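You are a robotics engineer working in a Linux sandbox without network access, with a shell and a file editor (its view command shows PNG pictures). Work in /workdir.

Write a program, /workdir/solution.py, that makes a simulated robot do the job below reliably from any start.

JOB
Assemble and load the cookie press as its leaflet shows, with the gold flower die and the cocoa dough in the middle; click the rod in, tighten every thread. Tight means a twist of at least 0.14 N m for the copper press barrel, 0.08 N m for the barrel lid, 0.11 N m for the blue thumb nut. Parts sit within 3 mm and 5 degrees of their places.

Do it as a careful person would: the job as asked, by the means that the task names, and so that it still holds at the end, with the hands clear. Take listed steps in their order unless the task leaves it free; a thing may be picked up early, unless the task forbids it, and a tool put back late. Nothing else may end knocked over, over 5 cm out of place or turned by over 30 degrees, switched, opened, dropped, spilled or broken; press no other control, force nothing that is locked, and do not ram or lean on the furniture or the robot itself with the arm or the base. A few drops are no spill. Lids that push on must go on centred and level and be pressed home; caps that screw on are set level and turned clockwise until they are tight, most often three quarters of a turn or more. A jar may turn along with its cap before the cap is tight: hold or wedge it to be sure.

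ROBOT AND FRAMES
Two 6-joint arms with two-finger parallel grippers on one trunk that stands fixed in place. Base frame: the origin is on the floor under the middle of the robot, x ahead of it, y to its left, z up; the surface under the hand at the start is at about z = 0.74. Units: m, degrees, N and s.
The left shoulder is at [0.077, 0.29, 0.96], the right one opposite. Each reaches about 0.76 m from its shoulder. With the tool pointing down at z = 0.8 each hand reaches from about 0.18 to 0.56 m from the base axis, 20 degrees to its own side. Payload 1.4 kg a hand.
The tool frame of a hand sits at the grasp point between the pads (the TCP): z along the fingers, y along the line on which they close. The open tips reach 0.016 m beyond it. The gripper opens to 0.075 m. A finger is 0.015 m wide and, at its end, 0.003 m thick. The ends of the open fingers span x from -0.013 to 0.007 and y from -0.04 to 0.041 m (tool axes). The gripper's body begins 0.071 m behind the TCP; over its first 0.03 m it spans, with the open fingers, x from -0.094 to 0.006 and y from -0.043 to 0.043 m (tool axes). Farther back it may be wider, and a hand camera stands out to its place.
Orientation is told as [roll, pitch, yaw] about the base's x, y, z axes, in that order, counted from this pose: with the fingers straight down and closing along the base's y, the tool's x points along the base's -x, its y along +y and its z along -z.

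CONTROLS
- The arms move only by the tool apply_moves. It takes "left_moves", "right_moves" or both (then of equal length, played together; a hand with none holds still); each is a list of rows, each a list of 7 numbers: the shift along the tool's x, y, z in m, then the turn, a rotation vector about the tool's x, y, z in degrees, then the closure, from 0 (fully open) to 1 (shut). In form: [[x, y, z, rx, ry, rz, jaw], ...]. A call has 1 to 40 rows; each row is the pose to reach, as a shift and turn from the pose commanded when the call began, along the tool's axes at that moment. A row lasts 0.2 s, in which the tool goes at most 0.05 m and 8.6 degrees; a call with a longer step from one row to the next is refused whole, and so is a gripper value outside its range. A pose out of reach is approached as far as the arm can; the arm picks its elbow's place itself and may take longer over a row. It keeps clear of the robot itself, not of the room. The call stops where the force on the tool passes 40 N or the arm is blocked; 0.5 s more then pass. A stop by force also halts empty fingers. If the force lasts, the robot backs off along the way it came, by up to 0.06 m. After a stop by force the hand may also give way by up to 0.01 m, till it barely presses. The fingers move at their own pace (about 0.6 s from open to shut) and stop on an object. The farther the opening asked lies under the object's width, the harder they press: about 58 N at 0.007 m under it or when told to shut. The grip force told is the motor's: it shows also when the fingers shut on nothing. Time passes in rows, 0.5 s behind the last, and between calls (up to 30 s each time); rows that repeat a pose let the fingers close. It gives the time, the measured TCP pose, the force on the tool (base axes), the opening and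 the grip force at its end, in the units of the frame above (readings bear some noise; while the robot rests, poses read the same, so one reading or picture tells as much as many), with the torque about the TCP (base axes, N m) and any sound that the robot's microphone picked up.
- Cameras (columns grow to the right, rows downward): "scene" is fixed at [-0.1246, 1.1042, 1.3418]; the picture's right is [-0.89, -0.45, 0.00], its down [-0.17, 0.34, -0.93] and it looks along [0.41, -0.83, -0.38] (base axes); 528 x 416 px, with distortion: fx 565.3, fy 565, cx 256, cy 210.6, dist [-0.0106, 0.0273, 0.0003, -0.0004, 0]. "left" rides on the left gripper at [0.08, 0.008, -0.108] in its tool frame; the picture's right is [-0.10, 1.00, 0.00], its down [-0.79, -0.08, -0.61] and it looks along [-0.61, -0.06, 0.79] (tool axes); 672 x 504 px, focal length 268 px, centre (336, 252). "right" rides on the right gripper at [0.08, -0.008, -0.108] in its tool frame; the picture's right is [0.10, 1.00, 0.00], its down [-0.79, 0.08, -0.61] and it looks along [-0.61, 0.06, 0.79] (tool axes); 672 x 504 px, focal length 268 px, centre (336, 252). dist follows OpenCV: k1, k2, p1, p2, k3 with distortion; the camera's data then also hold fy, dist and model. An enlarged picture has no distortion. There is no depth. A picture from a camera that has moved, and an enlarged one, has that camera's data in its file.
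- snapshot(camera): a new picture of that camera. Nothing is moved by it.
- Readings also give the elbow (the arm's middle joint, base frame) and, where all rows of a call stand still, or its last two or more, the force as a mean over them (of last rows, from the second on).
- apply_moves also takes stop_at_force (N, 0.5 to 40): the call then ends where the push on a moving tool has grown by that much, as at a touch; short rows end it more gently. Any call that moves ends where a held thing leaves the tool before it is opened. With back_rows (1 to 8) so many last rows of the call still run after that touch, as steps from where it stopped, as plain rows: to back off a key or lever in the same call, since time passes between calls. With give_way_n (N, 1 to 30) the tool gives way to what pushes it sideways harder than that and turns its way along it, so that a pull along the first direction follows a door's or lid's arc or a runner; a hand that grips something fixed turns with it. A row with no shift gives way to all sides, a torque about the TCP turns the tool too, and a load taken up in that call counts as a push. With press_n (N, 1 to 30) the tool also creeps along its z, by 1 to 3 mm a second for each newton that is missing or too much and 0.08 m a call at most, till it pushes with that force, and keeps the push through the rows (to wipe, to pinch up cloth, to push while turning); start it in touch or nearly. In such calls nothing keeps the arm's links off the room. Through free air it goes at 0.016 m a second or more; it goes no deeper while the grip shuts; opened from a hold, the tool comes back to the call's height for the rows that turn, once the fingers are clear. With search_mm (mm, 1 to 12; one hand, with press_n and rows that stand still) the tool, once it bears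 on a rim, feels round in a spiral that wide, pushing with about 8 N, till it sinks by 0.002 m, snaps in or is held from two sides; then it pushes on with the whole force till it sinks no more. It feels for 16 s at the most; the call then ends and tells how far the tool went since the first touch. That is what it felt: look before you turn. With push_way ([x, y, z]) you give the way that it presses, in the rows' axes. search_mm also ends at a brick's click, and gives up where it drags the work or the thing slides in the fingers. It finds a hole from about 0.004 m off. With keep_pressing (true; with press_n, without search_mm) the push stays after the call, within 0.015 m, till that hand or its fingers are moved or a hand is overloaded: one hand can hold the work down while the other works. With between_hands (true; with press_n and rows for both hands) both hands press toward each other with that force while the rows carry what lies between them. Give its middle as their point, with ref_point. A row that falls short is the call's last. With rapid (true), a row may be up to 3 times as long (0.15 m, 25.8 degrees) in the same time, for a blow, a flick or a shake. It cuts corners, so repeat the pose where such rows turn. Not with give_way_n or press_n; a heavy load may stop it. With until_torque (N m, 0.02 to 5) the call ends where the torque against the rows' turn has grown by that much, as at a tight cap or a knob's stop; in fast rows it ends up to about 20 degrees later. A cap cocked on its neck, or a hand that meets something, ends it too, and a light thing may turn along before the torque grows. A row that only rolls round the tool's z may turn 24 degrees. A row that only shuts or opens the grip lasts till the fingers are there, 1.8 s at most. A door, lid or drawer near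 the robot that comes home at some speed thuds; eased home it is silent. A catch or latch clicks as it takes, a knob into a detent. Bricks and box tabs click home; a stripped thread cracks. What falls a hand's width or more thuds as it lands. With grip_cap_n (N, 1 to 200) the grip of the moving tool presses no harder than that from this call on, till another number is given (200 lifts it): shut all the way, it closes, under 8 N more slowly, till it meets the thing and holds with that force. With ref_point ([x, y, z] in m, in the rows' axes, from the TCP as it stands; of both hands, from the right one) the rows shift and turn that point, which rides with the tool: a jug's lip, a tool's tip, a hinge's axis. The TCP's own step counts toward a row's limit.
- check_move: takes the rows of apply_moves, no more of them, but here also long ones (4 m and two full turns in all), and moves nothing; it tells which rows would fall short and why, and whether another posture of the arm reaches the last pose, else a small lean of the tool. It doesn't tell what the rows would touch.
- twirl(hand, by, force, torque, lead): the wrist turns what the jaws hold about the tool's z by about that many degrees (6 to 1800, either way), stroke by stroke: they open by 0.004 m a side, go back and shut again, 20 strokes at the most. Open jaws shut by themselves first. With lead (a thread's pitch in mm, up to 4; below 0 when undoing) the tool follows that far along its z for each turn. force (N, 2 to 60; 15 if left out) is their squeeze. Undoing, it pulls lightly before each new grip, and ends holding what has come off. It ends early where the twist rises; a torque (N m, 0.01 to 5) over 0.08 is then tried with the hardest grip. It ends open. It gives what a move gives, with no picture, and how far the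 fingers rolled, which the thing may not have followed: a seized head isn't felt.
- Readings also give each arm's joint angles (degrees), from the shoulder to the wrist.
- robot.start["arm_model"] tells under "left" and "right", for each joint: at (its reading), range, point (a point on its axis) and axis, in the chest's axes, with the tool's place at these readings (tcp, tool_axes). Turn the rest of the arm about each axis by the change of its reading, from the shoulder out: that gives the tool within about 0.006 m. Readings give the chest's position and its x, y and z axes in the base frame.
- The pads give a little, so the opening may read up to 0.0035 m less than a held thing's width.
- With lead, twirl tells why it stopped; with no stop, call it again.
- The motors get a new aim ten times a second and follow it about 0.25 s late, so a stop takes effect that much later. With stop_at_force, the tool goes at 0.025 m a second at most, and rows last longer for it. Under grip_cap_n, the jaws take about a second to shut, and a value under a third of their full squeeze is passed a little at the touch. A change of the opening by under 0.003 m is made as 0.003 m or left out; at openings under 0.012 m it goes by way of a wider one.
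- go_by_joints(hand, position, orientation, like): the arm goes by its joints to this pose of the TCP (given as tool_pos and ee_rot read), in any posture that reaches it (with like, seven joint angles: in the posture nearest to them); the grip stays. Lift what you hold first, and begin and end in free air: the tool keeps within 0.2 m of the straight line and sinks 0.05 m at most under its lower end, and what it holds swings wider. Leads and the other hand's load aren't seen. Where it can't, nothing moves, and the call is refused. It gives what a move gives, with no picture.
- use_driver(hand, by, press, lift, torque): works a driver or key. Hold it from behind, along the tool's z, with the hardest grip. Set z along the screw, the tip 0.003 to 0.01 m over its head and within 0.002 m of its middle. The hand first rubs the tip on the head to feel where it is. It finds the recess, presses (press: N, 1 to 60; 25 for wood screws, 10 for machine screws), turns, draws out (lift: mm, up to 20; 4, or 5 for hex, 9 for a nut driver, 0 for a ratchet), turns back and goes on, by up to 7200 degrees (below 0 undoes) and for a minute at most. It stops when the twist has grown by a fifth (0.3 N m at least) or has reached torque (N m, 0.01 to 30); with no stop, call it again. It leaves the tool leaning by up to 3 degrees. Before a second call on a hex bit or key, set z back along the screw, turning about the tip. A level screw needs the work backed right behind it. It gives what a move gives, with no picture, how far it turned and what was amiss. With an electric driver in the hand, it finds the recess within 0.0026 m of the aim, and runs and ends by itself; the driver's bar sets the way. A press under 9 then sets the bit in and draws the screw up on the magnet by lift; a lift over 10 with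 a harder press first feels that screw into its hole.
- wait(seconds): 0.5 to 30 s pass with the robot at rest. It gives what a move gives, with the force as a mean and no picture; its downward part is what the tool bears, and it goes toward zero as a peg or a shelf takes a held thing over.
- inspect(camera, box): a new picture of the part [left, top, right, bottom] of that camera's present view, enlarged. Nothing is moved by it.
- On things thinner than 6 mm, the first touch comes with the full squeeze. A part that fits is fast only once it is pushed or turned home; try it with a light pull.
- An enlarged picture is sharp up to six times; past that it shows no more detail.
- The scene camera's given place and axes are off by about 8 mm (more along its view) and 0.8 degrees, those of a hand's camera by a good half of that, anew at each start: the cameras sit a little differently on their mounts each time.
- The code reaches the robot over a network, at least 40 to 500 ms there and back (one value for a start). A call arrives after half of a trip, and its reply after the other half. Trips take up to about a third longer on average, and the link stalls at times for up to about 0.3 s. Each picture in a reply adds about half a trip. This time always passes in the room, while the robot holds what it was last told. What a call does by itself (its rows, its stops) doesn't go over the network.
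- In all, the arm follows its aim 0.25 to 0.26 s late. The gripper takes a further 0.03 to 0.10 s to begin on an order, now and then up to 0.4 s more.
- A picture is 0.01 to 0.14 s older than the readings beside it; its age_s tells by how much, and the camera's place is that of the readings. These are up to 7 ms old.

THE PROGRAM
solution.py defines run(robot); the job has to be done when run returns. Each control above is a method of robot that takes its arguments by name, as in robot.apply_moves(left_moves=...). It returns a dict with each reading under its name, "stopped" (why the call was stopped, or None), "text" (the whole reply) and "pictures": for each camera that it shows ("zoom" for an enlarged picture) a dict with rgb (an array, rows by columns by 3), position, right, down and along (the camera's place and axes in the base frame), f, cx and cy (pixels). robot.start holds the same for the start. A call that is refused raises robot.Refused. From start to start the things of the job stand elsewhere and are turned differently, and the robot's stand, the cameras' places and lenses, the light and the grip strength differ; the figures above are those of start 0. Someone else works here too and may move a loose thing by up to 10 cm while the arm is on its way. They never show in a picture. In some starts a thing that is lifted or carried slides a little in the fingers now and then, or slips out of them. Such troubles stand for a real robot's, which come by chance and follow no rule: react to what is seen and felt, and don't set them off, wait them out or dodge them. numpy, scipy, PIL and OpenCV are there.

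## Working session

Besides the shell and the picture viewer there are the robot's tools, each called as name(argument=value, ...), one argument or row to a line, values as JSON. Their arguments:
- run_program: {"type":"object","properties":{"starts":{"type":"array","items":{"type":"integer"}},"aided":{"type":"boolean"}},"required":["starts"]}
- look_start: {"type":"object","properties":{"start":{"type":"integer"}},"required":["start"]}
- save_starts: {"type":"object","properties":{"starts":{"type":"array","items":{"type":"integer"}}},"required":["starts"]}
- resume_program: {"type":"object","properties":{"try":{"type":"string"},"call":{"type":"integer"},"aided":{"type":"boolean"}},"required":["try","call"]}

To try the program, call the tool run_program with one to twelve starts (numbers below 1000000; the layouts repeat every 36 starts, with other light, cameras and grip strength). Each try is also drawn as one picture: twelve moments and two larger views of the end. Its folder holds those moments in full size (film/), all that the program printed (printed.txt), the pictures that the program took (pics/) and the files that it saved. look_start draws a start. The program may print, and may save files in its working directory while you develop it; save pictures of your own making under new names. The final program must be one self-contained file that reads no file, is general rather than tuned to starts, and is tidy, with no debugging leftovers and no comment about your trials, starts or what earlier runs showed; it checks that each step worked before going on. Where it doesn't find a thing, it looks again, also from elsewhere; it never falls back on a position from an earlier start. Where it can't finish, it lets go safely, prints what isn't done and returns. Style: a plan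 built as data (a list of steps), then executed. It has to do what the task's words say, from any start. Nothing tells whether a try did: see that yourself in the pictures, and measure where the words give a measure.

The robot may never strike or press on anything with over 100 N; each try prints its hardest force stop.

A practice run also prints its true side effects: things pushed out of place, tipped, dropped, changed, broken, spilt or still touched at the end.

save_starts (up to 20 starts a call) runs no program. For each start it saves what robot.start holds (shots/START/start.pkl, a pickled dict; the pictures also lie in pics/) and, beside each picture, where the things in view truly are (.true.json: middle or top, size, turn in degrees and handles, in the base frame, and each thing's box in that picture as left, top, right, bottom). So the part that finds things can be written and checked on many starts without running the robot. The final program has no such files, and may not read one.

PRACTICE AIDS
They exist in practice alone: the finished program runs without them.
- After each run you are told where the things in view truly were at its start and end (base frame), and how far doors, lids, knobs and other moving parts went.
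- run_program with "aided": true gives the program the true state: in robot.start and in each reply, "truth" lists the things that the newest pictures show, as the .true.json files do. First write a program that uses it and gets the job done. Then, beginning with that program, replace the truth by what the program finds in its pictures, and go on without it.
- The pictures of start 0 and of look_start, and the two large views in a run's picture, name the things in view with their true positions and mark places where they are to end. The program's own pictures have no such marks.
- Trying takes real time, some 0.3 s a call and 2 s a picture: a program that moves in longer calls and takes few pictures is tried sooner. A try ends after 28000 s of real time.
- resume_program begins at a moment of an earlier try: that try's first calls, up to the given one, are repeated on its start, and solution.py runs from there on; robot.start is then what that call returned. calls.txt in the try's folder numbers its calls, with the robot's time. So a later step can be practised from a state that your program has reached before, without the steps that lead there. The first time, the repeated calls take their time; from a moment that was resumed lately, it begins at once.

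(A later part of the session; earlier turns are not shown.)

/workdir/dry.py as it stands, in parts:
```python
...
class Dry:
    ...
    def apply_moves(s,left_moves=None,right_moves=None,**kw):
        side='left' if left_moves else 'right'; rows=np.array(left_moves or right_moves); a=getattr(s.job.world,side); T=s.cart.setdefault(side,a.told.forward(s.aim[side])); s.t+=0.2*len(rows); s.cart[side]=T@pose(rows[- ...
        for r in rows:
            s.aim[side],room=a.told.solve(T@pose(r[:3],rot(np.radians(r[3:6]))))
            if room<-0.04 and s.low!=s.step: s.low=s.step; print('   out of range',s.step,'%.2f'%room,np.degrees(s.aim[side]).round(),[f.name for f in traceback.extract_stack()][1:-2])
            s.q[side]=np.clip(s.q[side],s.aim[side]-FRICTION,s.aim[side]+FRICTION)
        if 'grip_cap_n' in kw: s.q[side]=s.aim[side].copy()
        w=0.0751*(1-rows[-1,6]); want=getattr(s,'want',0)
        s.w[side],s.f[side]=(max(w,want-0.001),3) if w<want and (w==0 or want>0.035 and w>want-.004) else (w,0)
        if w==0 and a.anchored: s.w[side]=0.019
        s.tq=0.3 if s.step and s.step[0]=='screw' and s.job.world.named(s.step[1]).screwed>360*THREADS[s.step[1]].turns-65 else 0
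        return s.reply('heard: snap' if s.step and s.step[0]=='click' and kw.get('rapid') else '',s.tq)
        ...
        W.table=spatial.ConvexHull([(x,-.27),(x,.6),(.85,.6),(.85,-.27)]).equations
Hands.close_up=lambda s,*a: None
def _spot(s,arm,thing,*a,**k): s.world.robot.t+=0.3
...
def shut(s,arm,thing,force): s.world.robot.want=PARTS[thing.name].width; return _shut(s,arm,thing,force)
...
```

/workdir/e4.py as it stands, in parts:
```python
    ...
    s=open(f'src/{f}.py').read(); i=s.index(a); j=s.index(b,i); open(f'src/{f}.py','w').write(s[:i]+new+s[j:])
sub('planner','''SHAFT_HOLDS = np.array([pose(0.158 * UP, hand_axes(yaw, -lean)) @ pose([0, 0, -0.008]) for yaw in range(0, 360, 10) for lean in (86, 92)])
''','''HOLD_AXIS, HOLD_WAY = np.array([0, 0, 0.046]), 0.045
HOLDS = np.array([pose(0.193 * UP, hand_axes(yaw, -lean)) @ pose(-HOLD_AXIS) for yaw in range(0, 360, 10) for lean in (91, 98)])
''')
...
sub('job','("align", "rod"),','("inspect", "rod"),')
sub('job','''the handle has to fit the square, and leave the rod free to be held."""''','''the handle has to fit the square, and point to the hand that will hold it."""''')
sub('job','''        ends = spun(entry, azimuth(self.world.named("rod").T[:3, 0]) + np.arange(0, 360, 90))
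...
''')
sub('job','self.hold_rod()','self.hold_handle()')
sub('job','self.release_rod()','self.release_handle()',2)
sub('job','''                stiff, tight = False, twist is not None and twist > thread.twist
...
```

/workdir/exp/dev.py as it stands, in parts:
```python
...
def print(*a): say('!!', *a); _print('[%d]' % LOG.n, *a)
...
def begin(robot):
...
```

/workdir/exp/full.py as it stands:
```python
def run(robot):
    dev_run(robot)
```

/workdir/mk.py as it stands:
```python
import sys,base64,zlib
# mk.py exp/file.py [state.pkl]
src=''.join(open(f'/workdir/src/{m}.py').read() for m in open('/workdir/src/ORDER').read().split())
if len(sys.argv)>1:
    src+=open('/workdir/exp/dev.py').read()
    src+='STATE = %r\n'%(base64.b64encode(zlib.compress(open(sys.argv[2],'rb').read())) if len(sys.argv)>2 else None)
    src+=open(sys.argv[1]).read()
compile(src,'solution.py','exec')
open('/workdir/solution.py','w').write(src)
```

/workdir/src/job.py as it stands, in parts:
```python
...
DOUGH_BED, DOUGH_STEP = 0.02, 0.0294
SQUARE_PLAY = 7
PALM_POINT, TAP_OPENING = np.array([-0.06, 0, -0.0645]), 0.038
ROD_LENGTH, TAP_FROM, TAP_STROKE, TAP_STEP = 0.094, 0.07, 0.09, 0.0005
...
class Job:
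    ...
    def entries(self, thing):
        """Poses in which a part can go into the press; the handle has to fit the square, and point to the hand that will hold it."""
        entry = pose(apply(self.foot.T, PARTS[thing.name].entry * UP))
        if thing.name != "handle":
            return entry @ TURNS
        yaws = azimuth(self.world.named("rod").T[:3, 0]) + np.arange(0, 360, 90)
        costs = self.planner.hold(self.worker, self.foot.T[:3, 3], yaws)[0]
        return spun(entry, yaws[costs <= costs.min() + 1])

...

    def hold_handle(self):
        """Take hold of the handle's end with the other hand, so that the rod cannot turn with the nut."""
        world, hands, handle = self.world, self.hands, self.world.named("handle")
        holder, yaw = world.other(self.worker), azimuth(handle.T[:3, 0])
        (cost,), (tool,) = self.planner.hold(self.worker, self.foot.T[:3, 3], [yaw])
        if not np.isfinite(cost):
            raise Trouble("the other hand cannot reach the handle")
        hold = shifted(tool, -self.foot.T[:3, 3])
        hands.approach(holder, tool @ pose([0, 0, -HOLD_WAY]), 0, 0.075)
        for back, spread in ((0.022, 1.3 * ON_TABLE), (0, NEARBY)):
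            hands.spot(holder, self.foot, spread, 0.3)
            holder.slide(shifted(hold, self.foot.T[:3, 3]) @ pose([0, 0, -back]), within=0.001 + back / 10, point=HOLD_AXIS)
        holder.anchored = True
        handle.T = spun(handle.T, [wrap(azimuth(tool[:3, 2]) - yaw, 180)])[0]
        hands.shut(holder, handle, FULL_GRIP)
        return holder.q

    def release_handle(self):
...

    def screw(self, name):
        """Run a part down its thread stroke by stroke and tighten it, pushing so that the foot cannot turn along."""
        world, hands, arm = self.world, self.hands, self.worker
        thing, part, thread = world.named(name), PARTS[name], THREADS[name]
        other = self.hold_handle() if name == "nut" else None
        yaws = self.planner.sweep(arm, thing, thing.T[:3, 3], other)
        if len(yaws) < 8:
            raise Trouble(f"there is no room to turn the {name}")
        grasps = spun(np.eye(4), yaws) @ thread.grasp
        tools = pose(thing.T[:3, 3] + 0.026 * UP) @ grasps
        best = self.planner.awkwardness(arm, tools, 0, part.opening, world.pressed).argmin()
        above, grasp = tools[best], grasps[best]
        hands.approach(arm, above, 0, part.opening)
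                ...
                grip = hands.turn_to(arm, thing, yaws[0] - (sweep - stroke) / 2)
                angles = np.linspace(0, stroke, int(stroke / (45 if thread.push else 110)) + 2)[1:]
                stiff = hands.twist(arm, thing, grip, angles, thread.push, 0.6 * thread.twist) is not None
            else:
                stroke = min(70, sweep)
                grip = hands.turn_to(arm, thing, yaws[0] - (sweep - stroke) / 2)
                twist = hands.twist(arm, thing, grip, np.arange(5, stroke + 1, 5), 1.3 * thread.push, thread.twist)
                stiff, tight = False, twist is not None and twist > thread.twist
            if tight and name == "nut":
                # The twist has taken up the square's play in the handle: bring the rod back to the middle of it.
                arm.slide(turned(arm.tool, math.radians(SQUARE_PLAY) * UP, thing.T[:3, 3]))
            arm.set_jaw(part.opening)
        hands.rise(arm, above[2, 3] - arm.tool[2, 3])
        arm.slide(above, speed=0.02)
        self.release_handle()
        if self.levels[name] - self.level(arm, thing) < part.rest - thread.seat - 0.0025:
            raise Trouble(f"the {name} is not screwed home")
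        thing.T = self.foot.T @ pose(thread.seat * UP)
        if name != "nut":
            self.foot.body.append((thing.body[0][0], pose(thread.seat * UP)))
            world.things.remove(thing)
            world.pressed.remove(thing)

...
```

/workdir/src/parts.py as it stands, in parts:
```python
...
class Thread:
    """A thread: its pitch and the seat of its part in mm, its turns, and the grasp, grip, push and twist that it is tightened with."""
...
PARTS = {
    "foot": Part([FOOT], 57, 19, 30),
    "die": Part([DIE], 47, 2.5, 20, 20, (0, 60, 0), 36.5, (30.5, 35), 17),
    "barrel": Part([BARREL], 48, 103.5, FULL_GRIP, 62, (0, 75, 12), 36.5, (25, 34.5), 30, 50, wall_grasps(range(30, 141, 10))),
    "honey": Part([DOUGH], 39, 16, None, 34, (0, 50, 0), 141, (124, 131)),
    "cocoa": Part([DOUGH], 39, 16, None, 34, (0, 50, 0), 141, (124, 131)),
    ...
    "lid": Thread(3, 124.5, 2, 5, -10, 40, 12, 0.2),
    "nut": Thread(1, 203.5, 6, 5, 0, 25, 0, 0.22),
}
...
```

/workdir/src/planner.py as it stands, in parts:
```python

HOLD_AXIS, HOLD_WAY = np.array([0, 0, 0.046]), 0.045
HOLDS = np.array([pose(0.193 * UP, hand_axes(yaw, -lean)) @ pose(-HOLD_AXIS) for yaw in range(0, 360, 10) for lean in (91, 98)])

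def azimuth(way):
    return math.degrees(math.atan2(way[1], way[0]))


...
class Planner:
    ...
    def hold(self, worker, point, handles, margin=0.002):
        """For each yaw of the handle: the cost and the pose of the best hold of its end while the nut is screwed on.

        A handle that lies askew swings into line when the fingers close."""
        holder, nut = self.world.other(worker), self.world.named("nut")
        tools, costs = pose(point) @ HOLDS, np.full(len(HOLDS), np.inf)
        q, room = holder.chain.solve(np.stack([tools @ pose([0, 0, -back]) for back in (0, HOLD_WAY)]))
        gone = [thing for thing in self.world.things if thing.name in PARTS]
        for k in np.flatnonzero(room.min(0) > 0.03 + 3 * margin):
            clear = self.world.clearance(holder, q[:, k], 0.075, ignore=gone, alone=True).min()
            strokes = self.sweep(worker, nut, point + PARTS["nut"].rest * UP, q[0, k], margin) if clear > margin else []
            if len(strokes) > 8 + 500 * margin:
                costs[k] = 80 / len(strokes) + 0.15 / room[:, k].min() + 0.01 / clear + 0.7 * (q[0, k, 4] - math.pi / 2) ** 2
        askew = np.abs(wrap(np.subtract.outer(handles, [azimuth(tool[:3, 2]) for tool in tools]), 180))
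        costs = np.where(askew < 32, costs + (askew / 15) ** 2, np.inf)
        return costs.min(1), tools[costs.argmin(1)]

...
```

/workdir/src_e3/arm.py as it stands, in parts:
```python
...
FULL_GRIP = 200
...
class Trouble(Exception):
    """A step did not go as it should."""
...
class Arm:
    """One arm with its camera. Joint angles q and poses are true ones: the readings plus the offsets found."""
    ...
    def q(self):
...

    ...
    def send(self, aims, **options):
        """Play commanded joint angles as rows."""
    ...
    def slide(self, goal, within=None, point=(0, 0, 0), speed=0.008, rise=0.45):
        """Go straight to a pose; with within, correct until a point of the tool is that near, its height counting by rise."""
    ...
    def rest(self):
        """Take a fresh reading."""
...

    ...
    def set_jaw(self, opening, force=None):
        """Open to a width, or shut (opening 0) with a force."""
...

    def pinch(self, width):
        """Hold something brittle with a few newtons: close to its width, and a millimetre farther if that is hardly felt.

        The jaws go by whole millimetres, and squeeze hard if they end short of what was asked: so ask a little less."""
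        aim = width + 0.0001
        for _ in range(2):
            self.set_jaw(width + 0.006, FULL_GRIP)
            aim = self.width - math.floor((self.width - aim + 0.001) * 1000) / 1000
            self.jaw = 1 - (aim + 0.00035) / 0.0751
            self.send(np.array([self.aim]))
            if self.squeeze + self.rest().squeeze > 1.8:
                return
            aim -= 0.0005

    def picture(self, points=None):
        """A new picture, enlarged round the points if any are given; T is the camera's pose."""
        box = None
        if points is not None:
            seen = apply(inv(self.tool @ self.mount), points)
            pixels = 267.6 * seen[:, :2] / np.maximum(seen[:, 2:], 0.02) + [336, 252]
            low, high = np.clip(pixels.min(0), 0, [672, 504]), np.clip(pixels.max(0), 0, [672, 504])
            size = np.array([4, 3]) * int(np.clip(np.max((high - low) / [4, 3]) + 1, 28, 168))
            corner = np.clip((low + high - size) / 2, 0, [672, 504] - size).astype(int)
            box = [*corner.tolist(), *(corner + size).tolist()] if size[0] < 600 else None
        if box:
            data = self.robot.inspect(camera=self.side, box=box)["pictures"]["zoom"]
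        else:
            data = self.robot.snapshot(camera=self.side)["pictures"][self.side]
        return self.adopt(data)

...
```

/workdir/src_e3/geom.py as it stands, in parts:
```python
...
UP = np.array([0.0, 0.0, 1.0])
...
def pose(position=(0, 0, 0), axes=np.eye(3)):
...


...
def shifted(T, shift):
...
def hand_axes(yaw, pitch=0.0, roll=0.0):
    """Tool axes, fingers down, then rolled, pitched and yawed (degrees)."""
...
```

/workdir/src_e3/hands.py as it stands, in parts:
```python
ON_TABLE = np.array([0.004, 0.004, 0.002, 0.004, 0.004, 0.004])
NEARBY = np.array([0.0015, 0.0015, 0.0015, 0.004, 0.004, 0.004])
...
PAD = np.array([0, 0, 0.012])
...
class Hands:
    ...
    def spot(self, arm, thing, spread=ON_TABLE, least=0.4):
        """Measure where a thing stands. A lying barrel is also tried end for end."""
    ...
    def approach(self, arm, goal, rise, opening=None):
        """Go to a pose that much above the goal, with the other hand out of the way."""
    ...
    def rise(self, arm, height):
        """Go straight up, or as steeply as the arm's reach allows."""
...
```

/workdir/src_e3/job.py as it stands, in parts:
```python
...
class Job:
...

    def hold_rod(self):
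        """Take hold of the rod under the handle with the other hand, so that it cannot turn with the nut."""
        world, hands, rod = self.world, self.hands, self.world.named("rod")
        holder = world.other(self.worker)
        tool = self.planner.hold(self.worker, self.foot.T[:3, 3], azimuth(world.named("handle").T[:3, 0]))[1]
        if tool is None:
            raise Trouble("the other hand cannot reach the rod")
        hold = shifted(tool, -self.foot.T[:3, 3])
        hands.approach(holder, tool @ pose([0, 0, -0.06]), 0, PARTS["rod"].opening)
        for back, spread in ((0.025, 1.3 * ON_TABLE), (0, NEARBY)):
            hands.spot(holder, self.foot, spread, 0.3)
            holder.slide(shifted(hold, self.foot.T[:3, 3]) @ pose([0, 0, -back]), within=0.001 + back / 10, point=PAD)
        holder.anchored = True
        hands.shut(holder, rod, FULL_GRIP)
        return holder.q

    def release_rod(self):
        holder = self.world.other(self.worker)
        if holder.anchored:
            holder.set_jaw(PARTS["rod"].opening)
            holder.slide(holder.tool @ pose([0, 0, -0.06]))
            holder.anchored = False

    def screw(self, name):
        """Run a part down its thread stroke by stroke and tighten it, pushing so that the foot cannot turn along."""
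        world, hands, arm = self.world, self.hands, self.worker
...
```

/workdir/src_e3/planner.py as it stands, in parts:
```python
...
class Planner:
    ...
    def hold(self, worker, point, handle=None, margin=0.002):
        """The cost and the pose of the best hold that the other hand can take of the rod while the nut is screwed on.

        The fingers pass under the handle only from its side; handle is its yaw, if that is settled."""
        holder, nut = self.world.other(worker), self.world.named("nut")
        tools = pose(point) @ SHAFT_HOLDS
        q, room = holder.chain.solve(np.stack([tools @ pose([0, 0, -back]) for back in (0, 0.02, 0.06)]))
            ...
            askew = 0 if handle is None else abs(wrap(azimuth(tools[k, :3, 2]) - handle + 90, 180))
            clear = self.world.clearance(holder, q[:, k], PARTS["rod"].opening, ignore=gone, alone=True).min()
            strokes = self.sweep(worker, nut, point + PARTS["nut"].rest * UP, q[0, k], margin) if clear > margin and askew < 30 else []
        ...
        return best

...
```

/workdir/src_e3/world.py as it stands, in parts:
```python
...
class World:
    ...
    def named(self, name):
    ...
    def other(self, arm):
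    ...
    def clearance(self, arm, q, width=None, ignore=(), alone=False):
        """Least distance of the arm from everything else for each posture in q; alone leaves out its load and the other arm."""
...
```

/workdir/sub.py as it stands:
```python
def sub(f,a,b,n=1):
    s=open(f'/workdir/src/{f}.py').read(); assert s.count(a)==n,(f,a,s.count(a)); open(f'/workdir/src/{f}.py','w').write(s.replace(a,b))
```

```bash
cd /workdir && cat > e5.py <<'EOF'
from sub import sub
def cut(f,a,b,new):
    s=open(f'src/{f}.py').read(); i=s.index(a); j=s.index(b,i); open(f'src/{f}.py','w').write(s[:i]+new+s[j:])
cut('arm','    def pinch(self','    def picture(','''    def step_jaw(self, opening):
        self.jaw = 1 - opening / 0.0751
        self.send(np.array([self.aim]))

    def gauge(self, opening):
        """Go to about that opening and tell it more finely than it reads.

        The jaws move by whole millimetres, so the way in which they round a half shows on which side of the reading they are."""
        self.set_jaw(opening + 0.0045, FULL_GRIP)
        asked = self.width - 0.0045
        self.step_jaw(asked)
        return asked + math.copysign(0.00039, self.width - asked)

    def pinch(self, width):
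        """Hold something brittle with a few newtons: close to its width, and a millimetre farther if that is hardly felt.

        The jaws squeeze hard if their step ends short of what was asked, so a little less than the step is asked."""
        aim = width + 0.0001
        for _ in range(2):
            opening = self.gauge(width + 0.005)
            aim = opening - math.floor((opening - aim + 0.001) * 1000) / 1000
            self.step_jaw(aim + 0.00027)
            if self.squeeze + self.rest().squeeze > 1.8:
                return
            aim -= 0.0005

''')
cut('planner','HOLD_AXIS, HOLD_WAY','\n\ndef azimuth','''HOLDS = np.array([pose(0.158 * UP, hand_axes(yaw, -lean)) @ pose([0, 0, -0.008]) for yaw in range(0, 360, 10) for lean in (86, 92)])
HOLD_WAY = 0.06
''')
sub('planner','''the best hold of its end while the nut is screwed on.

        A handle that lies askew swings into line when the fingers close."""''','''the other hand's best hold of the rod.

        The fingers pass under the handle only from its side."""''')
sub('planner','for back in (0, HOLD_WAY)]','for back in (0, 0.02, HOLD_WAY)]')
sub('planner','clearance(holder, q[:, k], 0.075,','clearance(holder, q[:, k], PARTS["rod"].opening,')
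sub('planner','''for tool in tools]), 180))
        costs = np.where(askew < 32, costs + (askew / 15) ** 2, np.inf)''','''for tool in tools]) + 90, 180))
        costs = np.where(askew < 30, costs + (askew / 18) ** 2, np.inf)''')
sub('job','and point to the hand that will hold it.','and leave the rod free to be held.')
cut('job','    def hold_handle(self','    def screw(self','''    def hold_rod(self):
        """Take hold of the rod under the handle with the other hand, so that it cannot turn with the nut.

        Should the rod slip as the nut gets tight, the handle comes round against the fingers and stops it."""
        world, hands, holder = self.world, self.hands, self.world.other(self.worker)
        (cost,), (tool,) = self.planner.hold(self.worker, self.foot.T[:3, 3], [azimuth(world.named("handle").T[:3, 0])])
        if not np.isfinite(cost):
            raise Trouble("the other hand cannot reach the rod")
        hold = shifted(tool, -self.foot.T[:3, 3])
        hands.approach(holder, tool @ pose([0, 0, -HOLD_WAY]), 0, PARTS["rod"].opening)
        for back, spread in ((0.025, 1.3 * ON_TABLE), (0, NEARBY)):
            hands.spot(holder, self.foot, spread, 0.3)
            holder.slide(shifted(hold, self.foot.T[:3, 3]) @ pose([0, 0, -back]), within=0.001 + back / 10, point=PAD)
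        holder.anchored = True
        hands.shut(holder, world.named("rod"), FULL_GRIP)
        return holder.q

    def release_rod(self):
        holder = self.world.other(self.worker)
        if holder.anchored:
            holder.set_jaw(PARTS["rod"].opening)
            holder.slide(holder.tool @ pose([0, 0, -HOLD_WAY]))
            holder.anchored = False

''')
sub('job','self.hold_handle()','self.hold_rod()')
sub('job','self.release_handle()','self.release_rod()',2)
cut('job','            if tight and name == "nut":','            arm.set_jaw(part.opening)\n        hands.rise(arm, above','')
sub('job','SQUARE_PLAY = 7\n','')
sub('parts','Thread(1, 203.5, 6, 5, 0, 25, 0, 0.22)','Thread(1, 203.5, 6, 5, 0, 35, 0, 0.25)')
EOF
python3 e5.py && sed -i "s/s.w\[side\]=0.019/s.w[side]=0.009/" dry.py && cat > exp/j1.py <<'EOF'
def run(robot):
    robot = begin(robot); arm = Arm(robot, 'left'); rng = np.random.default_rng(1); out = []; old = []
    for k in range(40):
        robot.apply_moves(left_moves=[[0] * 6 + [j] for j in (rng.uniform(0, .2), rng.uniform(.5, .7), 0.27)])
        o = arm.gauge(0.044); r = arm.width
        aim = o - math.floor((o - 0.0391 + 0.001) * 1000) / 1000
        arm.step_jaw(aim + 0.00027); out.append((o - r, arm.width - aim, o * 1000 % 1 / 1000))
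    out = np.array(out) * 1000
    print('est-read', out[:, 0].min(), out[:, 0].max(), 'after-aim', out[:, 1].min(), out[:, 1].max(), 'fractions', np.histogram(out[:, 2], 5, (0, 1))[0])
EOF
python3 mk.py exp/j1.py
```

```text
(no output)
```

run_program(
  starts=[47,14,31],
)

```text
start 47: the program ran to its end; ended at 211 s after 160 calls; force stops 0; side effects: none; picture: runs/080_start47/film.png
truly, at the start (base frame, m): cookie press foot middle [0.304, 0.153, 0.756], turned -156.0 degrees; flower die middle [0.49, 0.291, 0.763], turned -88.0 degrees; honey dough round middle [0.424, -0.103, 0.759], turned -92.0 degrees; cocoa dough round middle [0.363, -0.065, 0.759], turned -92.0 degrees; honey dough round middle [0.361, -0.136, 0.759], turned -92.0 degrees; press piston middle [0.405, 0.209, 0.753], turned 45.0 degrees; press handle middle [0.569, -0.204, 0.746], turned 160.0 degrees; copper press barrel middle [0.59, 0.002, 0.765], turned -46.0 degrees; piston rod middle [0.528, -0.114, 0.795], turned -80.0 degrees; barrel lid middle [0.568, 0.127, 0.751], turned 45.0 degrees; blue thumb nut middle [0.443, 0.057, 0.748], turned -53.0 degrees; star die middle [0.41, 0.289, 0.763], turned -88.0 degrees; dough plate middle [0.383, -0.102, 0.746], turned -92.0 degrees; sugar bee middle [0.545, 0.46, 0.764], turned 0.0 degrees; sugar flower middle [0.545, 0.505, 0.762], turned 0.0 degrees; die holder middle [0.49, 0.291, 0.75], turned -88.0 degrees
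truly, at the end (base frame, m): cookie press foot middle [0.304, 0.153, 0.756], turned -156.0 degrees; flower die middle [0.49, 0.291, 0.763], turned -88.0 degrees; honey dough round middle [0.424, -0.103, 0.759], turned -92.0 degrees; cocoa dough round middle [0.363, -0.065, 0.759], turned -92.0 degrees; honey dough round middle [0.361, -0.136, 0.759], turned -92.0 degrees; press piston middle [0.405, 0.209, 0.753], turned 45.0 degrees; press handle middle [0.569, -0.204, 0.746], turned 160.0 degrees; copper press barrel middle [0.59, 0.002, 0.765], turned -46.0 degrees; piston rod middle [0.528, -0.114, 0.795], turned -80.0 degrees; barrel lid middle [0.568, 0.127, 0.751], turned 45.0 degrees; blue thumb nut middle [0.443, 0.057, 0.748], turned -53.0 degrees; star die middle [0.41, 0.289, 0.763], turned -88.0 degrees; dough plate middle [0.383, -0.102, 0.746], turned -92.0 degrees; sugar bee middle [0.545, 0.46, 0.764], turned 0.0 degrees; sugar flower middle [0.545, 0.505, 0.762], turned 0.0 degrees; die holder middle [0.49, 0.291, 0.75], turned -88.0 degrees
[160] est-read -0.10999999999999205 0.10999999999999899 after-aim -0.1900000000000096 0.10999999999999205 fractions [11  2 21  0  6]

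start 14: the program ran to its end; ended at 228 s after 160 calls; force stops 0; side effects: none; picture: runs/080_start14/film.png
truly, at the start (base frame, m): cookie press foot middle [0.288, 0.029, 0.756], turned 7.0 degrees; flower die middle [0.406, 0.233, 0.763], turned -98.0 degrees; honey dough round middle [0.359, -0.205, 0.759], turned -96.0 degrees; cocoa dough round middle [0.301, -0.163, 0.759], turned -96.0 degrees; honey dough round middle [0.294, -0.234, 0.759], turned -96.0 degrees; press piston middle [0.236, 0.188, 0.753], turned 40.0 degrees; press handle middle [0.499, -0.176, 0.746], turned 154.0 degrees; copper press barrel middle [0.398, 0.015, 0.765], turned 82.0 degrees; piston rod middle [0.54, -0.081, 0.795], turned -63.0 degrees; barrel lid middle [0.505, 0.107, 0.751], turned 126.0 degrees; blue thumb nut middle [0.327, -0.046, 0.748], turned 175.0 degrees; dough plate middle [0.318, -0.2, 0.746], turned -96.0 degrees; star die middle [0.327, 0.244, 0.763], turned -98.0 degrees; die holder middle [0.406, 0.233, 0.75], turned -98.0 degrees; rod holder middle [0.54, -0.081, 0.756], turned -63.0 degrees; ribbon die middle [0.485, 0.222, 0.763], turned -98.0 degrees
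truly, at the end (base frame, m): cookie press foot middle [0.288, 0.029, 0.756], turned 7.0 degrees; flower die middle [0.406, 0.233, 0.763], turned -98.0 degrees; honey dough round middle [0.359, -0.205, 0.759], turned -96.0 degrees; cocoa dough round middle [0.301, -0.163, 0.759], turned -96.0 degrees; honey dough round middle [0.294, -0.234, 0.759], turned -96.0 degrees; press piston middle [0.236, 0.188, 0.753], turned 40.0 degrees; press handle middle [0.499, -0.176, 0.746], turned 154.0 degrees; copper press barrel middle [0.398, 0.015, 0.765], turned 82.0 degrees; piston rod middle [0.54, -0.081, 0.795], turned -63.0 degrees; barrel lid middle [0.505, 0.107, 0.751], turned 126.0 degrees; blue thumb nut middle [0.327, -0.046, 0.748], turned 175.0 degrees; dough plate middle [0.318, -0.2, 0.746], turned -96.0 degrees; star die middle [0.327, 0.244, 0.763], turned -98.0 degrees; die holder middle [0.406, 0.233, 0.75], turned -98.0 degrees; rod holder middle [0.54, -0.081, 0.756], turned -63.0 degrees; ribbon die middle [0.485, 0.222, 0.763], turned -98.0 degrees
[160] est-read -0.10999999999999899 0.3100000000000047 after-aim -0.29000000000001247 0.28999999999999165 fractions [10  3  4 14  9]

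start 31: the program ran to its end; ended at 225 s after 160 calls; force stops 0; side effects: none; picture: runs/080_start31/film.png
truly, at the start (base frame, m): cookie press foot middle [0.496, 0.261, 0.756], turned -103.0 degrees; flower die middle [0.468, 0.426, 0.763], turned -100.0 degrees; honey dough round middle [0.471, 0.008, 0.759], turned -92.0 degrees; cocoa dough round middle [0.41, 0.045, 0.759], turned -92.0 degrees; honey dough round middle [0.408, -0.026, 0.759], turned -92.0 degrees; press piston middle [0.652, 0.381, 0.753], turned -20.0 degrees; press handle middle [0.623, -0.002, 0.746], turned 15.0 degrees; copper press barrel middle [0.637, 0.283, 0.765], turned 16.0 degrees; piston rod middle [0.645, 0.111, 0.795], turned -111.0 degrees; barrel lid middle [0.33, 0.29, 0.751], turned 41.0 degrees; blue thumb nut middle [0.421, 0.145, 0.748], turned 102.0 degrees; dough plate middle [0.43, 0.009, 0.746], turned -92.0 degrees; star die middle [0.389, 0.439, 0.763], turned -100.0 degrees; die holder middle [0.468, 0.426, 0.75], turned -100.0 degrees; ribbon die middle [0.546, 0.412, 0.763], turned -100.0 degrees; rod holder middle [0.645, 0.111, 0.756], turned -111.0 degrees
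truly, at the end (base frame, m): cookie press foot middle [0.496, 0.261, 0.756], turned -103.0 degrees; flower die middle [0.468, 0.426, 0.763], turned -100.0 degrees; honey dough round middle [0.471, 0.008, 0.759], turned -92.0 degrees; cocoa dough round middle [0.41, 0.045, 0.759], turned -92.0 degrees; honey dough round middle [0.408, -0.026, 0.759], turned -92.0 degrees; press piston middle [0.652, 0.381, 0.753], turned -20.0 degrees; press handle middle [0.623, -0.002, 0.746], turned 15.0 degrees; copper press barrel middle [0.637, 0.283, 0.765], turned 16.0 degrees; piston rod middle [0.645, 0.111, 0.795], turned -111.0 degrees; barrel lid middle [0.33, 0.29, 0.751], turned 41.0 degrees; blue thumb nut middle [0.421, 0.145, 0.748], turned 102.0 degrees; dough plate middle [0.43, 0.009, 0.746], turned -92.0 degrees; star die middle [0.389, 0.439, 0.763], turned -100.0 degrees; die holder middle [0.468, 0.426, 0.75], turned -100.0 degrees; ribbon die middle [0.546, 0.412, 0.763], turned -100.0 degrees; rod holder middle [0.645, 0.111, 0.756], turned -111.0 degrees
[160] est-read 0.009999999999996123 0.4100000000000076 after-aim -0.3100000000000047 0.18999999999999573 fractions [ 7  0 11 20  2]
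```

```bash
cd /workdir
sed -i 's/Hands.close_up=lambda s,\*a: None/Hands.close_up=lambda s,*a: None; Arm.gauge=lambda s,o: (s.set_jaw(o,200),s.width)[1]/' dry.py; (python3 dry.py $(seq 0 17) > d1.txt &  python3 dry.py $(seq 18 35) > d2.txt; wait); cat d1.txt d2.txt | grep -c FAIL;  cat d1.txt d2.txt | grep "FAIL\|range"; cat d1.txt d2.txt | awk '{printf "%s ", $NF}'; python3 mk.py exp/full.py
```

```text
0
<150> <135> <135> <135> <150> <150> <120> <135> <155> <135> <135> <130> <150> <145> <130> <130> <125> <155> <140> <165> <135> <135> <135> <150> <155> <140> <145> <145> <145> <160> <145> <160> <150> <135> <170> <140> 
```

```bash
cd /workdir && for r in runs/078_start3[1-9]; do grep "twist nut" $r/trace.txt | head -1 | cut -c1-50; done; python3 t73.py 1 13 2>&1 | grep -v han; diff src_e3/planner.py src/planner.py
```

```text
[717]   twist nut asked 110 screwed 109 result Non
[659]   twist nut asked 195 screwed 194 result Non
[744]   twist nut asked 125 screwed 125 result Non
[752]   twist nut asked 95 screwed 95 result None 
[858]   twist nut asked 130 screwed 130 result Non
[745]   twist nut asked 135 screwed 135 result Non
[725]   twist nut asked 150 screwed 149 result Non
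1 left [0.37 0.17 0.74] far 0.562 az 56
   rod (86, 92) 0:235 9:235 19:235 29:235 40:235 49:235 59:235 70:235 80:235 90:235 99:235 109:235 119:70 -10:195
13 left [0.34 0.34 0.74] far 0.693 az 67
   rod (86, 92) 40:235 49:235 59:235 70:235 80:235 90:235 99:235 109:235 119:235
3c3,4
< SHAFT_HOLDS = np.array([pose(0.158 * UP, hand_axes(yaw, -lean)) @ pose([0, 0, -0.008]) for yaw in range(0, 360, 10) for lean in (86, 92)])
---
> HOLDS = np.array([pose(0.158 * UP, hand_axes(yaw, -lean)) @ pose([0, 0, -0.008]) for yaw in range(0, 360, 10) for lean in (86, 92)])
> HOLD_WAY = 0.06
128,129c129,130
<     def hold(self, worker, point, handle=None, margin=0.002):
<         """The cost and the pose of the best hold that the other hand can take of the rod while the nut is screwed on.
---
>     def hold(self, worker, point, handles, margin=0.002):
>         """For each yaw of the handle: the cost and the pose of the other hand's best hold of the rod.
131c132
<         The fingers pass under the handle only from its side; handle is its yaw, if that is settled."""
---
>         The fingers pass under the handle only from its side."""
133,134c134,135
<         tools = pose(point) @ SHAFT_HOLDS
<         q, room = holder.chain.solve(np.stack([tools @ pose([0, 0, -back]) for back in (0, 0.02, 0.06)]))
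---
>         tools, costs = pose(point) @ HOLDS, np.full(len(HOLDS), np.inf)
>         q, room = holder.chain.solve(np.stack([tools @ pose([0, 0, -back]) for back in (0, 0.02, HOLD_WAY)]))
136d136
<         best = np.inf, None
138d137
<             askew = 0 if handle is None else abs(wrap(azimuth(tools[k, :3, 2]) - handle + 90, 180))
140c139
<             strokes = self.sweep(worker, nut, point + PARTS["nut"].rest * UP, q[0, k], margin) if clear > margin and askew < 30 else []
---
>             strokes = self.sweep(worker, nut, point + PARTS["nut"].rest * UP, q[0, k], margin) if clear > margin else []
142,144c141,144
<                 cost = 80 / len(strokes) + 0.15 / room[:, k].min() + 0.01 / clear + 0.7 * (q[0, k, 4] - math.pi / 2) ** 2
<                 best = min(best, (cost + (askew / 18) ** 2, tools[k]), key=first)
<         return best
---
>                 costs[k] = 80 / len(strokes) + 0.15 / room[:, k].min() + 0.01 / clear + 0.7 * (q[0, k, 4] - math.pi / 2) ** 2
>         askew = np.abs(wrap(np.subtract.outer(handles, [azimuth(tool[:3, 2]) for tool in tools]) + 90, 180))
>         costs = np.where(askew < 30, costs + (askew / 18) ** 2, np.inf)
>         return costs.min(1), tools[costs.argmin(1)]
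184c184
<             cost += self.hold(worker, spot, margin=0.01)[0]
---
>             cost += self.hold(worker, spot, np.arange(0, 180, 10), 0.01)[0].reshape(2, -1).min(0).max()
```

run_program(
  starts=[48,49,50,51,52,53,54,55],
)

```text
start 48: the program ran to its end; ended at 791 s after 445 calls; force stops 0; side effects: cp dough1 broken; picture: runs/081_start48/film.png
truly, at the start (base frame, m): cookie press foot middle [0.453, 0.105, 0.756], turned 10.0 degrees; flower die middle [0.471, 0.326, 0.763], turned -89.0 degrees; honey dough round middle [0.442, -0.085, 0.759], turned -90.0 degrees; cocoa dough round middle [0.381, -0.05, 0.759], turned -90.0 degrees; honey dough round middle [0.381, -0.121, 0.759], turned -90.0 degrees; press piston middle [0.478, 0.211, 0.753], turned 72.0 degrees; press handle middle [0.349, 0.063, 0.746], turned -128.0 degrees; copper press barrel middle [0.661, 0.308, 0.765], turned 62.0 degrees; piston rod middle [0.555, 0.026, 0.795], turned -78.0 degrees; barrel lid middle [0.523, 0.415, 0.751], turned 19.0 degrees; blue thumb nut middle [0.626, 0.094, 0.748], turned 4.0 degrees; star die middle [0.391, 0.324, 0.763], turned -89.0 degrees; dough plate middle [0.401, -0.085, 0.746], turned -90.0 degrees; die holder middle [0.471, 0.326, 0.75], turned -89.0 degrees; ribbon die middle [0.551, 0.328, 0.763], turned -89.0 degrees; rod holder middle [0.555, 0.026, 0.756], turned -78.0 degrees
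truly, at the end (base frame, m): cookie press foot middle [0.363, 0.234, 0.756], turned -4.0 degrees; flower die middle [0.363, 0.234, 0.76], turned -121.0 degrees; honey dough round middle [-10.65, -0.3, -59.985], turned -59.0 degrees; press piston middle [0.364, 0.235, 0.835], turned 30.0 degrees; press handle middle [0.349, 0.063, 0.746], turned -128.0 degrees; copper press barrel middle [0.363, 0.234, 0.82], turned -98.0 degrees; piston rod middle [0.368, 0.235, 0.882], turned -67.0 degrees; barrel lid middle [0.523, 0.415, 0.751], turned 19.0 degrees; blue thumb nut middle [0.626, 0.094, 0.748], turned 4.0 degrees; star die middle [0.391, 0.324, 0.763], turned -89.0 degrees; die holder middle [0.471, 0.326, 0.75], turned -89.0 degrees; ribbon die middle [0.551, 0.328, 0.763], turned -89.0 degrees; sugar bee middle [0.595, 0.51, 0.764], turned 0.0 degrees; sugar flower middle [0.595, 0.555, 0.762], turned 0.0 degrees; dough plate middle [0.401, -0.085, 0.746], turned -90.0 degrees; sugar bee middle [0.595, 0.6, 0.764], turned 0.0 degrees
[444] insert rod: the rod is not in its place
[445] Not done from insert rod

start 49: the program ran to its end; ended at 1192 s after 892 calls; force stops 0; side effects: none; picture: runs/081_start49/film.png
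truly, at the start (base frame, m): cookie press foot middle [0.417, 0.039, 0.756], turned -88.0 degrees; flower die middle [0.383, 0.265, 0.763], turned -60.0 degrees; honey dough round middle [0.347, -0.103, 0.759], turned -87.0 degrees; cocoa dough round middle [0.284, -0.071, 0.759], turned -87.0 degrees; honey dough round middle [0.287, -0.142, 0.759], turned -87.0 degrees; press piston middle [0.494, 0.088, 0.753], turned 89.0 degrees; press handle middle [0.549, -0.131, 0.746], turned -114.0 degrees; copper press barrel middle [0.574, 0.094, 0.765], turned -48.0 degrees; piston rod middle [0.54, -0.024, 0.795], turned -111.0 degrees; barrel lid middle [0.339, 0.128, 0.751], turned -177.0 degrees; blue thumb nut middle [0.296, 0.022, 0.748], turned -128.0 degrees; star die middle [0.314, 0.225, 0.763], turned -60.0 degrees; dough plate middle [0.306, -0.105, 0.746], turned -87.0 degrees; die holder middle [0.383, 0.265, 0.75], turned -60.0 degrees; ribbon die middle [0.452, 0.305, 0.763], turned -60.0 degrees; rod holder middle [0.54, -0.024, 0.756], turned -111.0 degrees
truly, at the end (base frame, m): cookie press foot middle [0.345, 0.336, 0.756], turned -112.0 degrees; flower die middle [0.344, 0.337, 0.76], turned -87.0 degrees; press piston middle [0.346, 0.336, 0.861], turned 52.0 degrees; press handle middle [0.346, 0.336, 0.937], turned -3.0 degrees; copper press barrel middle [0.345, 0.336, 0.82], turned -87.0 degrees; piston rod middle [0.346, 0.336, 0.906], turned -94.0 degrees; barrel lid middle [0.345, 0.336, 0.876], turned -148.0 degrees; blue thumb nut middle [0.346, 0.336, 0.952], turned -110.0 degrees; ribbon die middle [0.452, 0.305, 0.763], turned -60.0 degrees; star die middle [0.314, 0.225, 0.763], turned -60.0 degrees; die holder middle [0.383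, 0.265, 0.75], turned -60.0 degrees; sugar bee middle [0.495, 0.46, 0.764], turned 0.0 degrees; pick holder middle [0.495, 0.595, 0.752], turned -90.0 degrees; honey-topped comb cake middle [0.58, 0.536, 0.756], turned -90.0 degrees; dough plate middle [0.306, -0.105, 0.746], turned -87.0 degrees; chocolate-topped comb cake middle [0.58, 0.618, 0.756], turned -90.0 degrees
[892] done t 1192 real 2238

start 50: the program ran to its end; ended at 1143 s after 846 calls; force stops 0; side effects: none; picture: runs/081_start50/film.png
truly, at the start (base frame, m): cookie press foot middle [0.288, 0.029, 0.756], turned 7.0 degrees; flower die middle [0.406, 0.233, 0.763], turned -98.0 degrees; honey dough round middle [0.359, -0.205, 0.759], turned -96.0 degrees; cocoa dough round middle [0.301, -0.163, 0.759], turned -96.0 degrees; honey dough round middle [0.294, -0.234, 0.759], turned -96.0 degrees; press piston middle [0.236, 0.188, 0.753], turned 40.0 degrees; press handle middle [0.499, -0.176, 0.746], turned 154.0 degrees; copper press barrel middle [0.398, 0.015, 0.765], turned 82.0 degrees; piston rod middle [0.54, -0.081, 0.795], turned -63.0 degrees; barrel lid middle [0.505, 0.107, 0.751], turned 126.0 degrees; blue thumb nut middle [0.327, -0.046, 0.748], turned 175.0 degrees; dough plate middle [0.318, -0.2, 0.746], turned -96.0 degrees; star die middle [0.327, 0.244, 0.763], turned -98.0 degrees; die holder middle [0.406, 0.233, 0.75], turned -98.0 degrees; ribbon die middle [0.485, 0.222, 0.763], turned -98.0 degrees; rod holder middle [0.54, -0.081, 0.756], turned -63.0 degrees
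truly, at the end (base frame, m): cookie press foot middle [0.364, 0.32, 0.756], turned 95.0 degrees; flower die middle [0.364, 0.321, 0.76], turned -65.0 degrees; press piston middle [0.364, 0.32, 0.861], turned 50.0 degrees; press handle middle [0.365, 0.32, 0.937], turned -49.0 degrees; copper press barrel middle [0.364, 0.32, 0.82], turned -67.0 degrees; piston rod middle [0.364, 0.32, 0.906], turned -49.0 degrees; barrel lid middle [0.364, 0.32, 0.876], turned 152.0 degrees; blue thumb nut middle [0.364, 0.32, 0.952], turned -140.0 degrees; star die middle [0.327, 0.244, 0.763], turned -98.0 degrees; sugar bee middle [0.495, 0.41, 0.764], turned 0.0 degrees; sugar flower middle [0.495, 0.455, 0.762], turned 0.0 degrees; die holder middle [0.406, 0.233, 0.75], turned -98.0 degrees; dough plate middle [0.318, -0.2, 0.746], turned -96.0 degrees; pick holder middle [0.495, 0.545, 0.752], turned -90.0 degrees; ribbon die middle [0.485, 0.222, 0.763], turned -98.0 degrees; honey-topped comb cake middle [0.58, 0.486, 0.756], turned -90.0 degrees
[846] done t 1143 real 2010

start 51: the program ran to its end; ended at 1225 s after 910 calls; force stops 0; side effects: none; picture: runs/081_start51/film.png
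truly, at the start (base frame, m): cookie press foot middle [0.521, 0.004, 0.756], turned 104.0 degrees; flower die middle [0.33, 0.26, 0.763], turned -92.0 degrees; honey dough round middle [0.353, -0.156, 0.759], turned -95.0 degrees; cocoa dough round middle [0.295, -0.115, 0.759], turned -95.0 degrees; honey dough round middle [0.289, -0.186, 0.759], turned -95.0 degrees; press piston middle [0.287, 0.086, 0.753], turned 141.0 degrees; press handle middle [0.522, -0.187, 0.746], turned 15.0 degrees; copper press barrel middle [0.418, 0.379, 0.765], turned 7.0 degrees; piston rod middle [0.493, -0.114, 0.795], turned -71.0 degrees; barrel lid middle [0.457, 0.122, 0.751], turned -111.0 degrees; blue thumb nut middle [0.298, 0.015, 0.748], turned -132.0 degrees; dough plate middle [0.312, -0.152, 0.746], turned -95.0 degrees; star die middle [0.25, 0.263, 0.763], turned -92.0 degrees; die holder middle [0.33, 0.26, 0.75], turned -92.0 degrees; ribbon die middle [0.41, 0.258, 0.763], turned -92.0 degrees; sugar bee middle [0.495, 0.46, 0.764], turned 0.0 degrees
truly, at the end (base frame, m): cookie press foot middle [0.34, 0.172, 0.756], turned 87.0 degrees; press handle middle [0.34, 0.171, 0.937], turned -54.0 degrees; copper press barrel middle [0.34, 0.172, 0.82], turned 78.0 degrees; piston rod middle [0.34, 0.171, 0.906], turned -55.0 degrees; barrel lid middle [0.34, 0.172, 0.876], turned -82.0 degrees; blue thumb nut middle [0.34, 0.171, 0.952], turned -141.0 degrees; star die middle [0.25, 0.263, 0.763], turned -92.0 degrees; die holder middle [0.33, 0.26, 0.75], turned -92.0 degrees; ribbon die middle [0.41, 0.258, 0.763], turned -92.0 degrees; sugar bee middle [0.495, 0.46, 0.764], turned 0.0 degrees; sugar flower middle [0.495, 0.505, 0.762], turned 0.0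 degrees; sugar bee middle [0.495, 0.55, 0.764], turned 0.0 degrees; dough plate middle [0.312, -0.152, 0.746], turned -95.0 degrees; sugar flower middle [0.495, 0.595, 0.762], turned 0.0 degrees; pick holder middle [0.495, 0.595, 0.752], turned -90.0 degrees; sugar bee middle [0.495, 0.64, 0.764], turned 0.0 degrees
[97] insert barrel: the barrel is not where it was
[910] done t 1224 real 2176

start 52: the program ran to its end; ended at 1101 s after 788 calls; force stops 0; side effects: none; picture: runs/081_start52/film.png
truly, at the start (base frame, m): cookie press foot middle [0.458, 0.165, 0.756], turned 153.0 degrees; flower die middle [0.411, 0.447, 0.763], turned -63.0 degrees; honey dough round middle [0.436, -0.001, 0.759], turned -90.0 degrees; cocoa dough round middle [0.374, 0.035, 0.759], turned -90.0 degrees; honey dough round middle [0.374, -0.036, 0.759], turned -90.0 degrees; press piston middle [0.512, 0.287, 0.753], turned 166.0 degrees; press handle middle [0.586, 0.252, 0.746], turned 81.0 degrees; copper press barrel middle [0.59, 0.408, 0.765], turned 81.0 degrees; piston rod middle [0.6, 0.114, 0.795], turned -105.0 degrees; barrel lid middle [0.356, 0.28, 0.751], turned -51.0 degrees; blue thumb nut middle [0.264, 0.102, 0.748], turned 83.0 degrees; star die middle [0.339, 0.41, 0.763], turned -63.0 degrees; die holder middle [0.411, 0.447, 0.75], turned -63.0 degrees; dough plate middle [0.395, -0.001, 0.746], turned -90.0 degrees; ribbon die middle [0.482, 0.483, 0.763], turned -63.0 degrees; rod holder middle [0.6, 0.114, 0.756], turned -105.0 degrees
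truly, at the end (base frame, m): cookie press foot middle [0.364, 0.181, 0.756], turned 153.0 degrees; flower die middle [0.364, 0.182, 0.76], turned -118.0 degrees; honey dough round middle [0.365, 0.181, 0.833], turned -66.0 degrees; press piston middle [0.364, 0.181, 0.861], turned 139.0 degrees; press handle middle [0.364, 0.18, 0.937], turned 148.0 degrees; copper press barrel middle [0.364, 0.181, 0.82], turned -105.0 degrees; piston rod middle [0.364, 0.181, 0.906], turned -121.0 degrees; barrel lid middle [0.364, 0.181, 0.876], turned -67.0 degrees; blue thumb nut middle [0.364, 0.181, 0.952], turned 117.0 degrees; star die middle [0.339, 0.41, 0.763], turned -63.0 degrees; die holder middle [0.411, 0.447, 0.75], turned -63.0 degrees; ribbon die middle [0.482, 0.483, 0.763], turned -63.0 degrees; sugar bee middle [0.545, 0.61, 0.764], turned 0.0 degrees; sugar flower middle [0.545, 0.655, 0.762], turned 0.0 degrees; sugar bee middle [0.545, 0.7, 0.764], turned 0.0 degrees
[788] done t 1100 real 1956

start 53: the program ran to its end; ended at 1424 s after 866 calls; force stops 0; side effects: none; picture: runs/081_start53/film.png
truly, at the start (base frame, m): cookie press foot middle [0.551, 0.098, 0.756], turned -156.0 degrees; flower die middle [0.486, 0.311, 0.763], turned -90.0 degrees; honey dough round middle [0.407, -0.033, 0.759], turned -76.0 degrees; cocoa dough round middle [0.339, -0.014, 0.759], turned -76.0 degrees; honey dough round middle [0.356, -0.083, 0.759], turned -76.0 degrees; press piston middle [0.391, 0.21, 0.753], turned -166.0 degrees; press handle middle [0.713, -0.127, 0.746], turned -27.0 degrees; copper press barrel middle [0.511, 0.203, 0.765], turned 173.0 degrees; piston rod middle [0.528, -0.031, 0.795], turned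 -83.0 degrees; barrel lid middle [0.286, 0.227, 0.751], turned -55.0 degrees; blue thumb nut middle [0.421, 0.103, 0.748], turned -71.0 degrees; dough plate middle [0.367, -0.043, 0.746], turned -76.0 degrees; star die middle [0.406, 0.311, 0.763], turned -90.0 degrees; die holder middle [0.486, 0.311, 0.75], turned -90.0 degrees; rod holder middle [0.528, -0.031, 0.756], turned -83.0 degrees; ribbon die middle [0.566, 0.31, 0.763], turned -90.0 degrees
truly, at the end (base frame, m): cookie press foot middle [0.38, 0.219, 0.756], turned 87.0 degrees; flower die middle [0.381, 0.22, 0.76], turned -111.0 degrees; honey dough round middle [0.379, 0.219, 0.833], turned -52.0 degrees; cocoa dough round middle [0.379, 0.219, 0.804], turned -49.0 degrees; honey dough round middle [0.38, 0.22, 0.775], turned -93.0 degrees; press piston middle [0.38, 0.218, 0.861], turned 148.0 degrees; press handle middle [0.38, 0.218, 0.937], turned -92.0 degrees; copper press barrel middle [0.38, 0.219, 0.82], turned 121.0 degrees; piston rod middle [0.38, 0.218, 0.906], turned -91.0 degrees; barrel lid middle [0.38, 0.219, 0.876], turned 62.0 degrees; blue thumb nut middle [0.38, 0.218, 0.952], turned -83.0 degrees; star die middle [0.406, 0.311, 0.763], turned -90.0 degrees; die holder middle [0.486, 0.311, 0.75], turned -90.0 degrees; sugar bee middle [0.545, 0.51, 0.764], turned 0.0 degrees; ribbon die middle [0.566, 0.31, 0.763], turned -90.0 degrees; sugar flower middle [0.545, 0.555, 0.762], turned 0.0 degrees
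[138] insert barrel: the left arm was stopped: stopped in row 33 (left hand): the held thing left the tool; the commanded pose is now the measured one
[866] done t 1424 real 2284

start 54: the program ran to its end; ended at 1344 s after 1023 calls; force stops 0; side effects: none; picture: runs/081_start54/film.png
truly, at the start (base frame, m): cookie press foot middle [0.551, 0.032, 0.756], turned -36.0 degrees; flower die middle [0.583, 0.241, 0.763], turned -86.0 degrees; honey dough round middle [0.498, -0.142, 0.759], turned -99.0 degrees; cocoa dough round middle [0.443, -0.097, 0.759], turned -99.0 degrees; honey dough round middle [0.431, -0.167, 0.759], turned -99.0 degrees; press piston middle [0.557, 0.132, 0.753], turned 30.0 degrees; press handle middle [0.66, 0.121, 0.746], turned 78.0 degrees; copper press barrel middle [0.532, 0.356, 0.765], turned 45.0 degrees; piston rod middle [0.642, -0.075, 0.795], turned -107.0 degrees; barrel lid middle [0.441, 0.045, 0.751], turned 27.0 degrees; blue thumb nut middle [0.396, 0.186, 0.748], turned -114.0 degrees; dough plate middle [0.457, -0.135, 0.746], turned -99.0 degrees; star die middle [0.503, 0.236, 0.763], turned -86.0 degrees; die holder middle [0.583, 0.241, 0.75], turned -86.0 degrees; rod holder middle [0.642, -0.075, 0.756], turned -107.0 degrees; ribbon die middle [0.663, 0.247, 0.763], turned -86.0 degrees
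truly, at the end (base frame, m): cookie press foot middle [0.377, 0.206, 0.756], turned -28.0 degrees; flower die middle [0.377, 0.206, 0.76], turned 10.0 degrees; honey dough round middle [0.376, 0.205, 0.775], turned -74.0 degrees; cocoa dough round middle [0.377, 0.204, 0.804], turned -75.0 degrees; honey dough round middle [0.379, 0.206, 0.833], turned -44.0 degrees; press piston middle [0.378, 0.206, 0.861], turned 108.0 degrees; press handle middle [0.378, 0.205, 0.937], turned 167.0 degrees; copper press barrel middle [0.377, 0.206, 0.82], turned -103.0 degrees; piston rod middle [0.378, 0.206, 0.906], turned -102.0 degrees; barrel lid middle [0.377, 0.206, 0.876], turned 39.0 degrees; blue thumb nut middle [0.378, 0.206, 0.952], turned -138.0 degrees; star die middle [0.503, 0.236, 0.763], turned -86.0 degrees; sugar bee middle [0.595, 0.46, 0.764], turned 0.0 degrees; sugar flower middle [0.595, 0.505, 0.762], turned 0.0 degrees; dough plate middle [0.457, -0.135, 0.746], turned -99.0 degrees; sugar bee middle [0.595, 0.55, 0.764], turned 0.0 degrees
[1023] done t 1344 real 2435

start 55: the program ran to its end; ended at 1376 s after 927 calls; force stops 0; side effects: none; picture: runs/081_start55/film.png
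truly, at the start (base frame, m): cookie press foot middle [0.431, 0.009, 0.756], turned -109.0 degrees; flower die middle [0.483, 0.315, 0.763], turned -58.0 degrees; honey dough round middle [0.45, -0.161, 0.759], turned -91.0 degrees; cocoa dough round middle [0.389, -0.124, 0.759], turned -91.0 degrees; honey dough round middle [0.388, -0.195, 0.759], turned -91.0 degrees; press piston middle [0.467, 0.16, 0.753], turned 33.0 degrees; press handle middle [0.566, -0.165, 0.746], turned -132.0 degrees; copper press barrel middle [0.571, 0.168, 0.765], turned 1.0 degrees; piston rod middle [0.556, -0.065, 0.795], turned -95.0 degrees; barrel lid middle [0.336, 0.146, 0.751], turned 14.0 degrees; blue thumb nut middle [0.52, 0.042, 0.748], turned 105.0 degrees; dough plate middle [0.409, -0.16, 0.746], turned -91.0 degrees; star die middle [0.415, 0.273, 0.763], turned -58.0 degrees; rod holder middle [0.556, -0.065, 0.756], turned -95.0 degrees; die holder middle [0.483, 0.315, 0.75], turned -58.0 degrees; ribbon die middle [0.551, 0.357, 0.763], turned -58.0 degrees
truly, at the end (base frame, m): cookie press foot middle [0.337, 0.331, 0.756], turned -82.0 degrees; flower die middle [0.337, 0.331, 0.76], turned -43.0 degrees; honey dough round middle [0.336, 0.33, 0.833], turned -8.0 degrees; press piston middle [0.338, 0.331, 0.861], turned 21.0 degrees; press handle middle [0.338, 0.331, 0.937], turned 1.0 degrees; copper press barrel middle [0.337, 0.331, 0.82], turned -70.0 degrees; piston rod middle [0.338, 0.331, 0.906], turned -86.0 degrees; barrel lid middle [0.337, 0.331, 0.876], turned 41.0 degrees; blue thumb nut middle [0.338, 0.331, 0.952], turned 109.0 degrees; star die middle [0.415, 0.273, 0.763], turned -58.0 degrees; die holder middle [0.483, 0.315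, 0.75], turned -58.0 degrees; sugar bee middle [0.545, 0.46, 0.764], turned 0.0 degrees; dough plate middle [0.409, -0.16, 0.746], turned -91.0 degrees; ribbon die middle [0.551, 0.357, 0.763], turned -58.0 degrees; pick holder middle [0.545, 0.595, 0.752], turned -90.0 degrees
[927] done t 1376 real 2454
```

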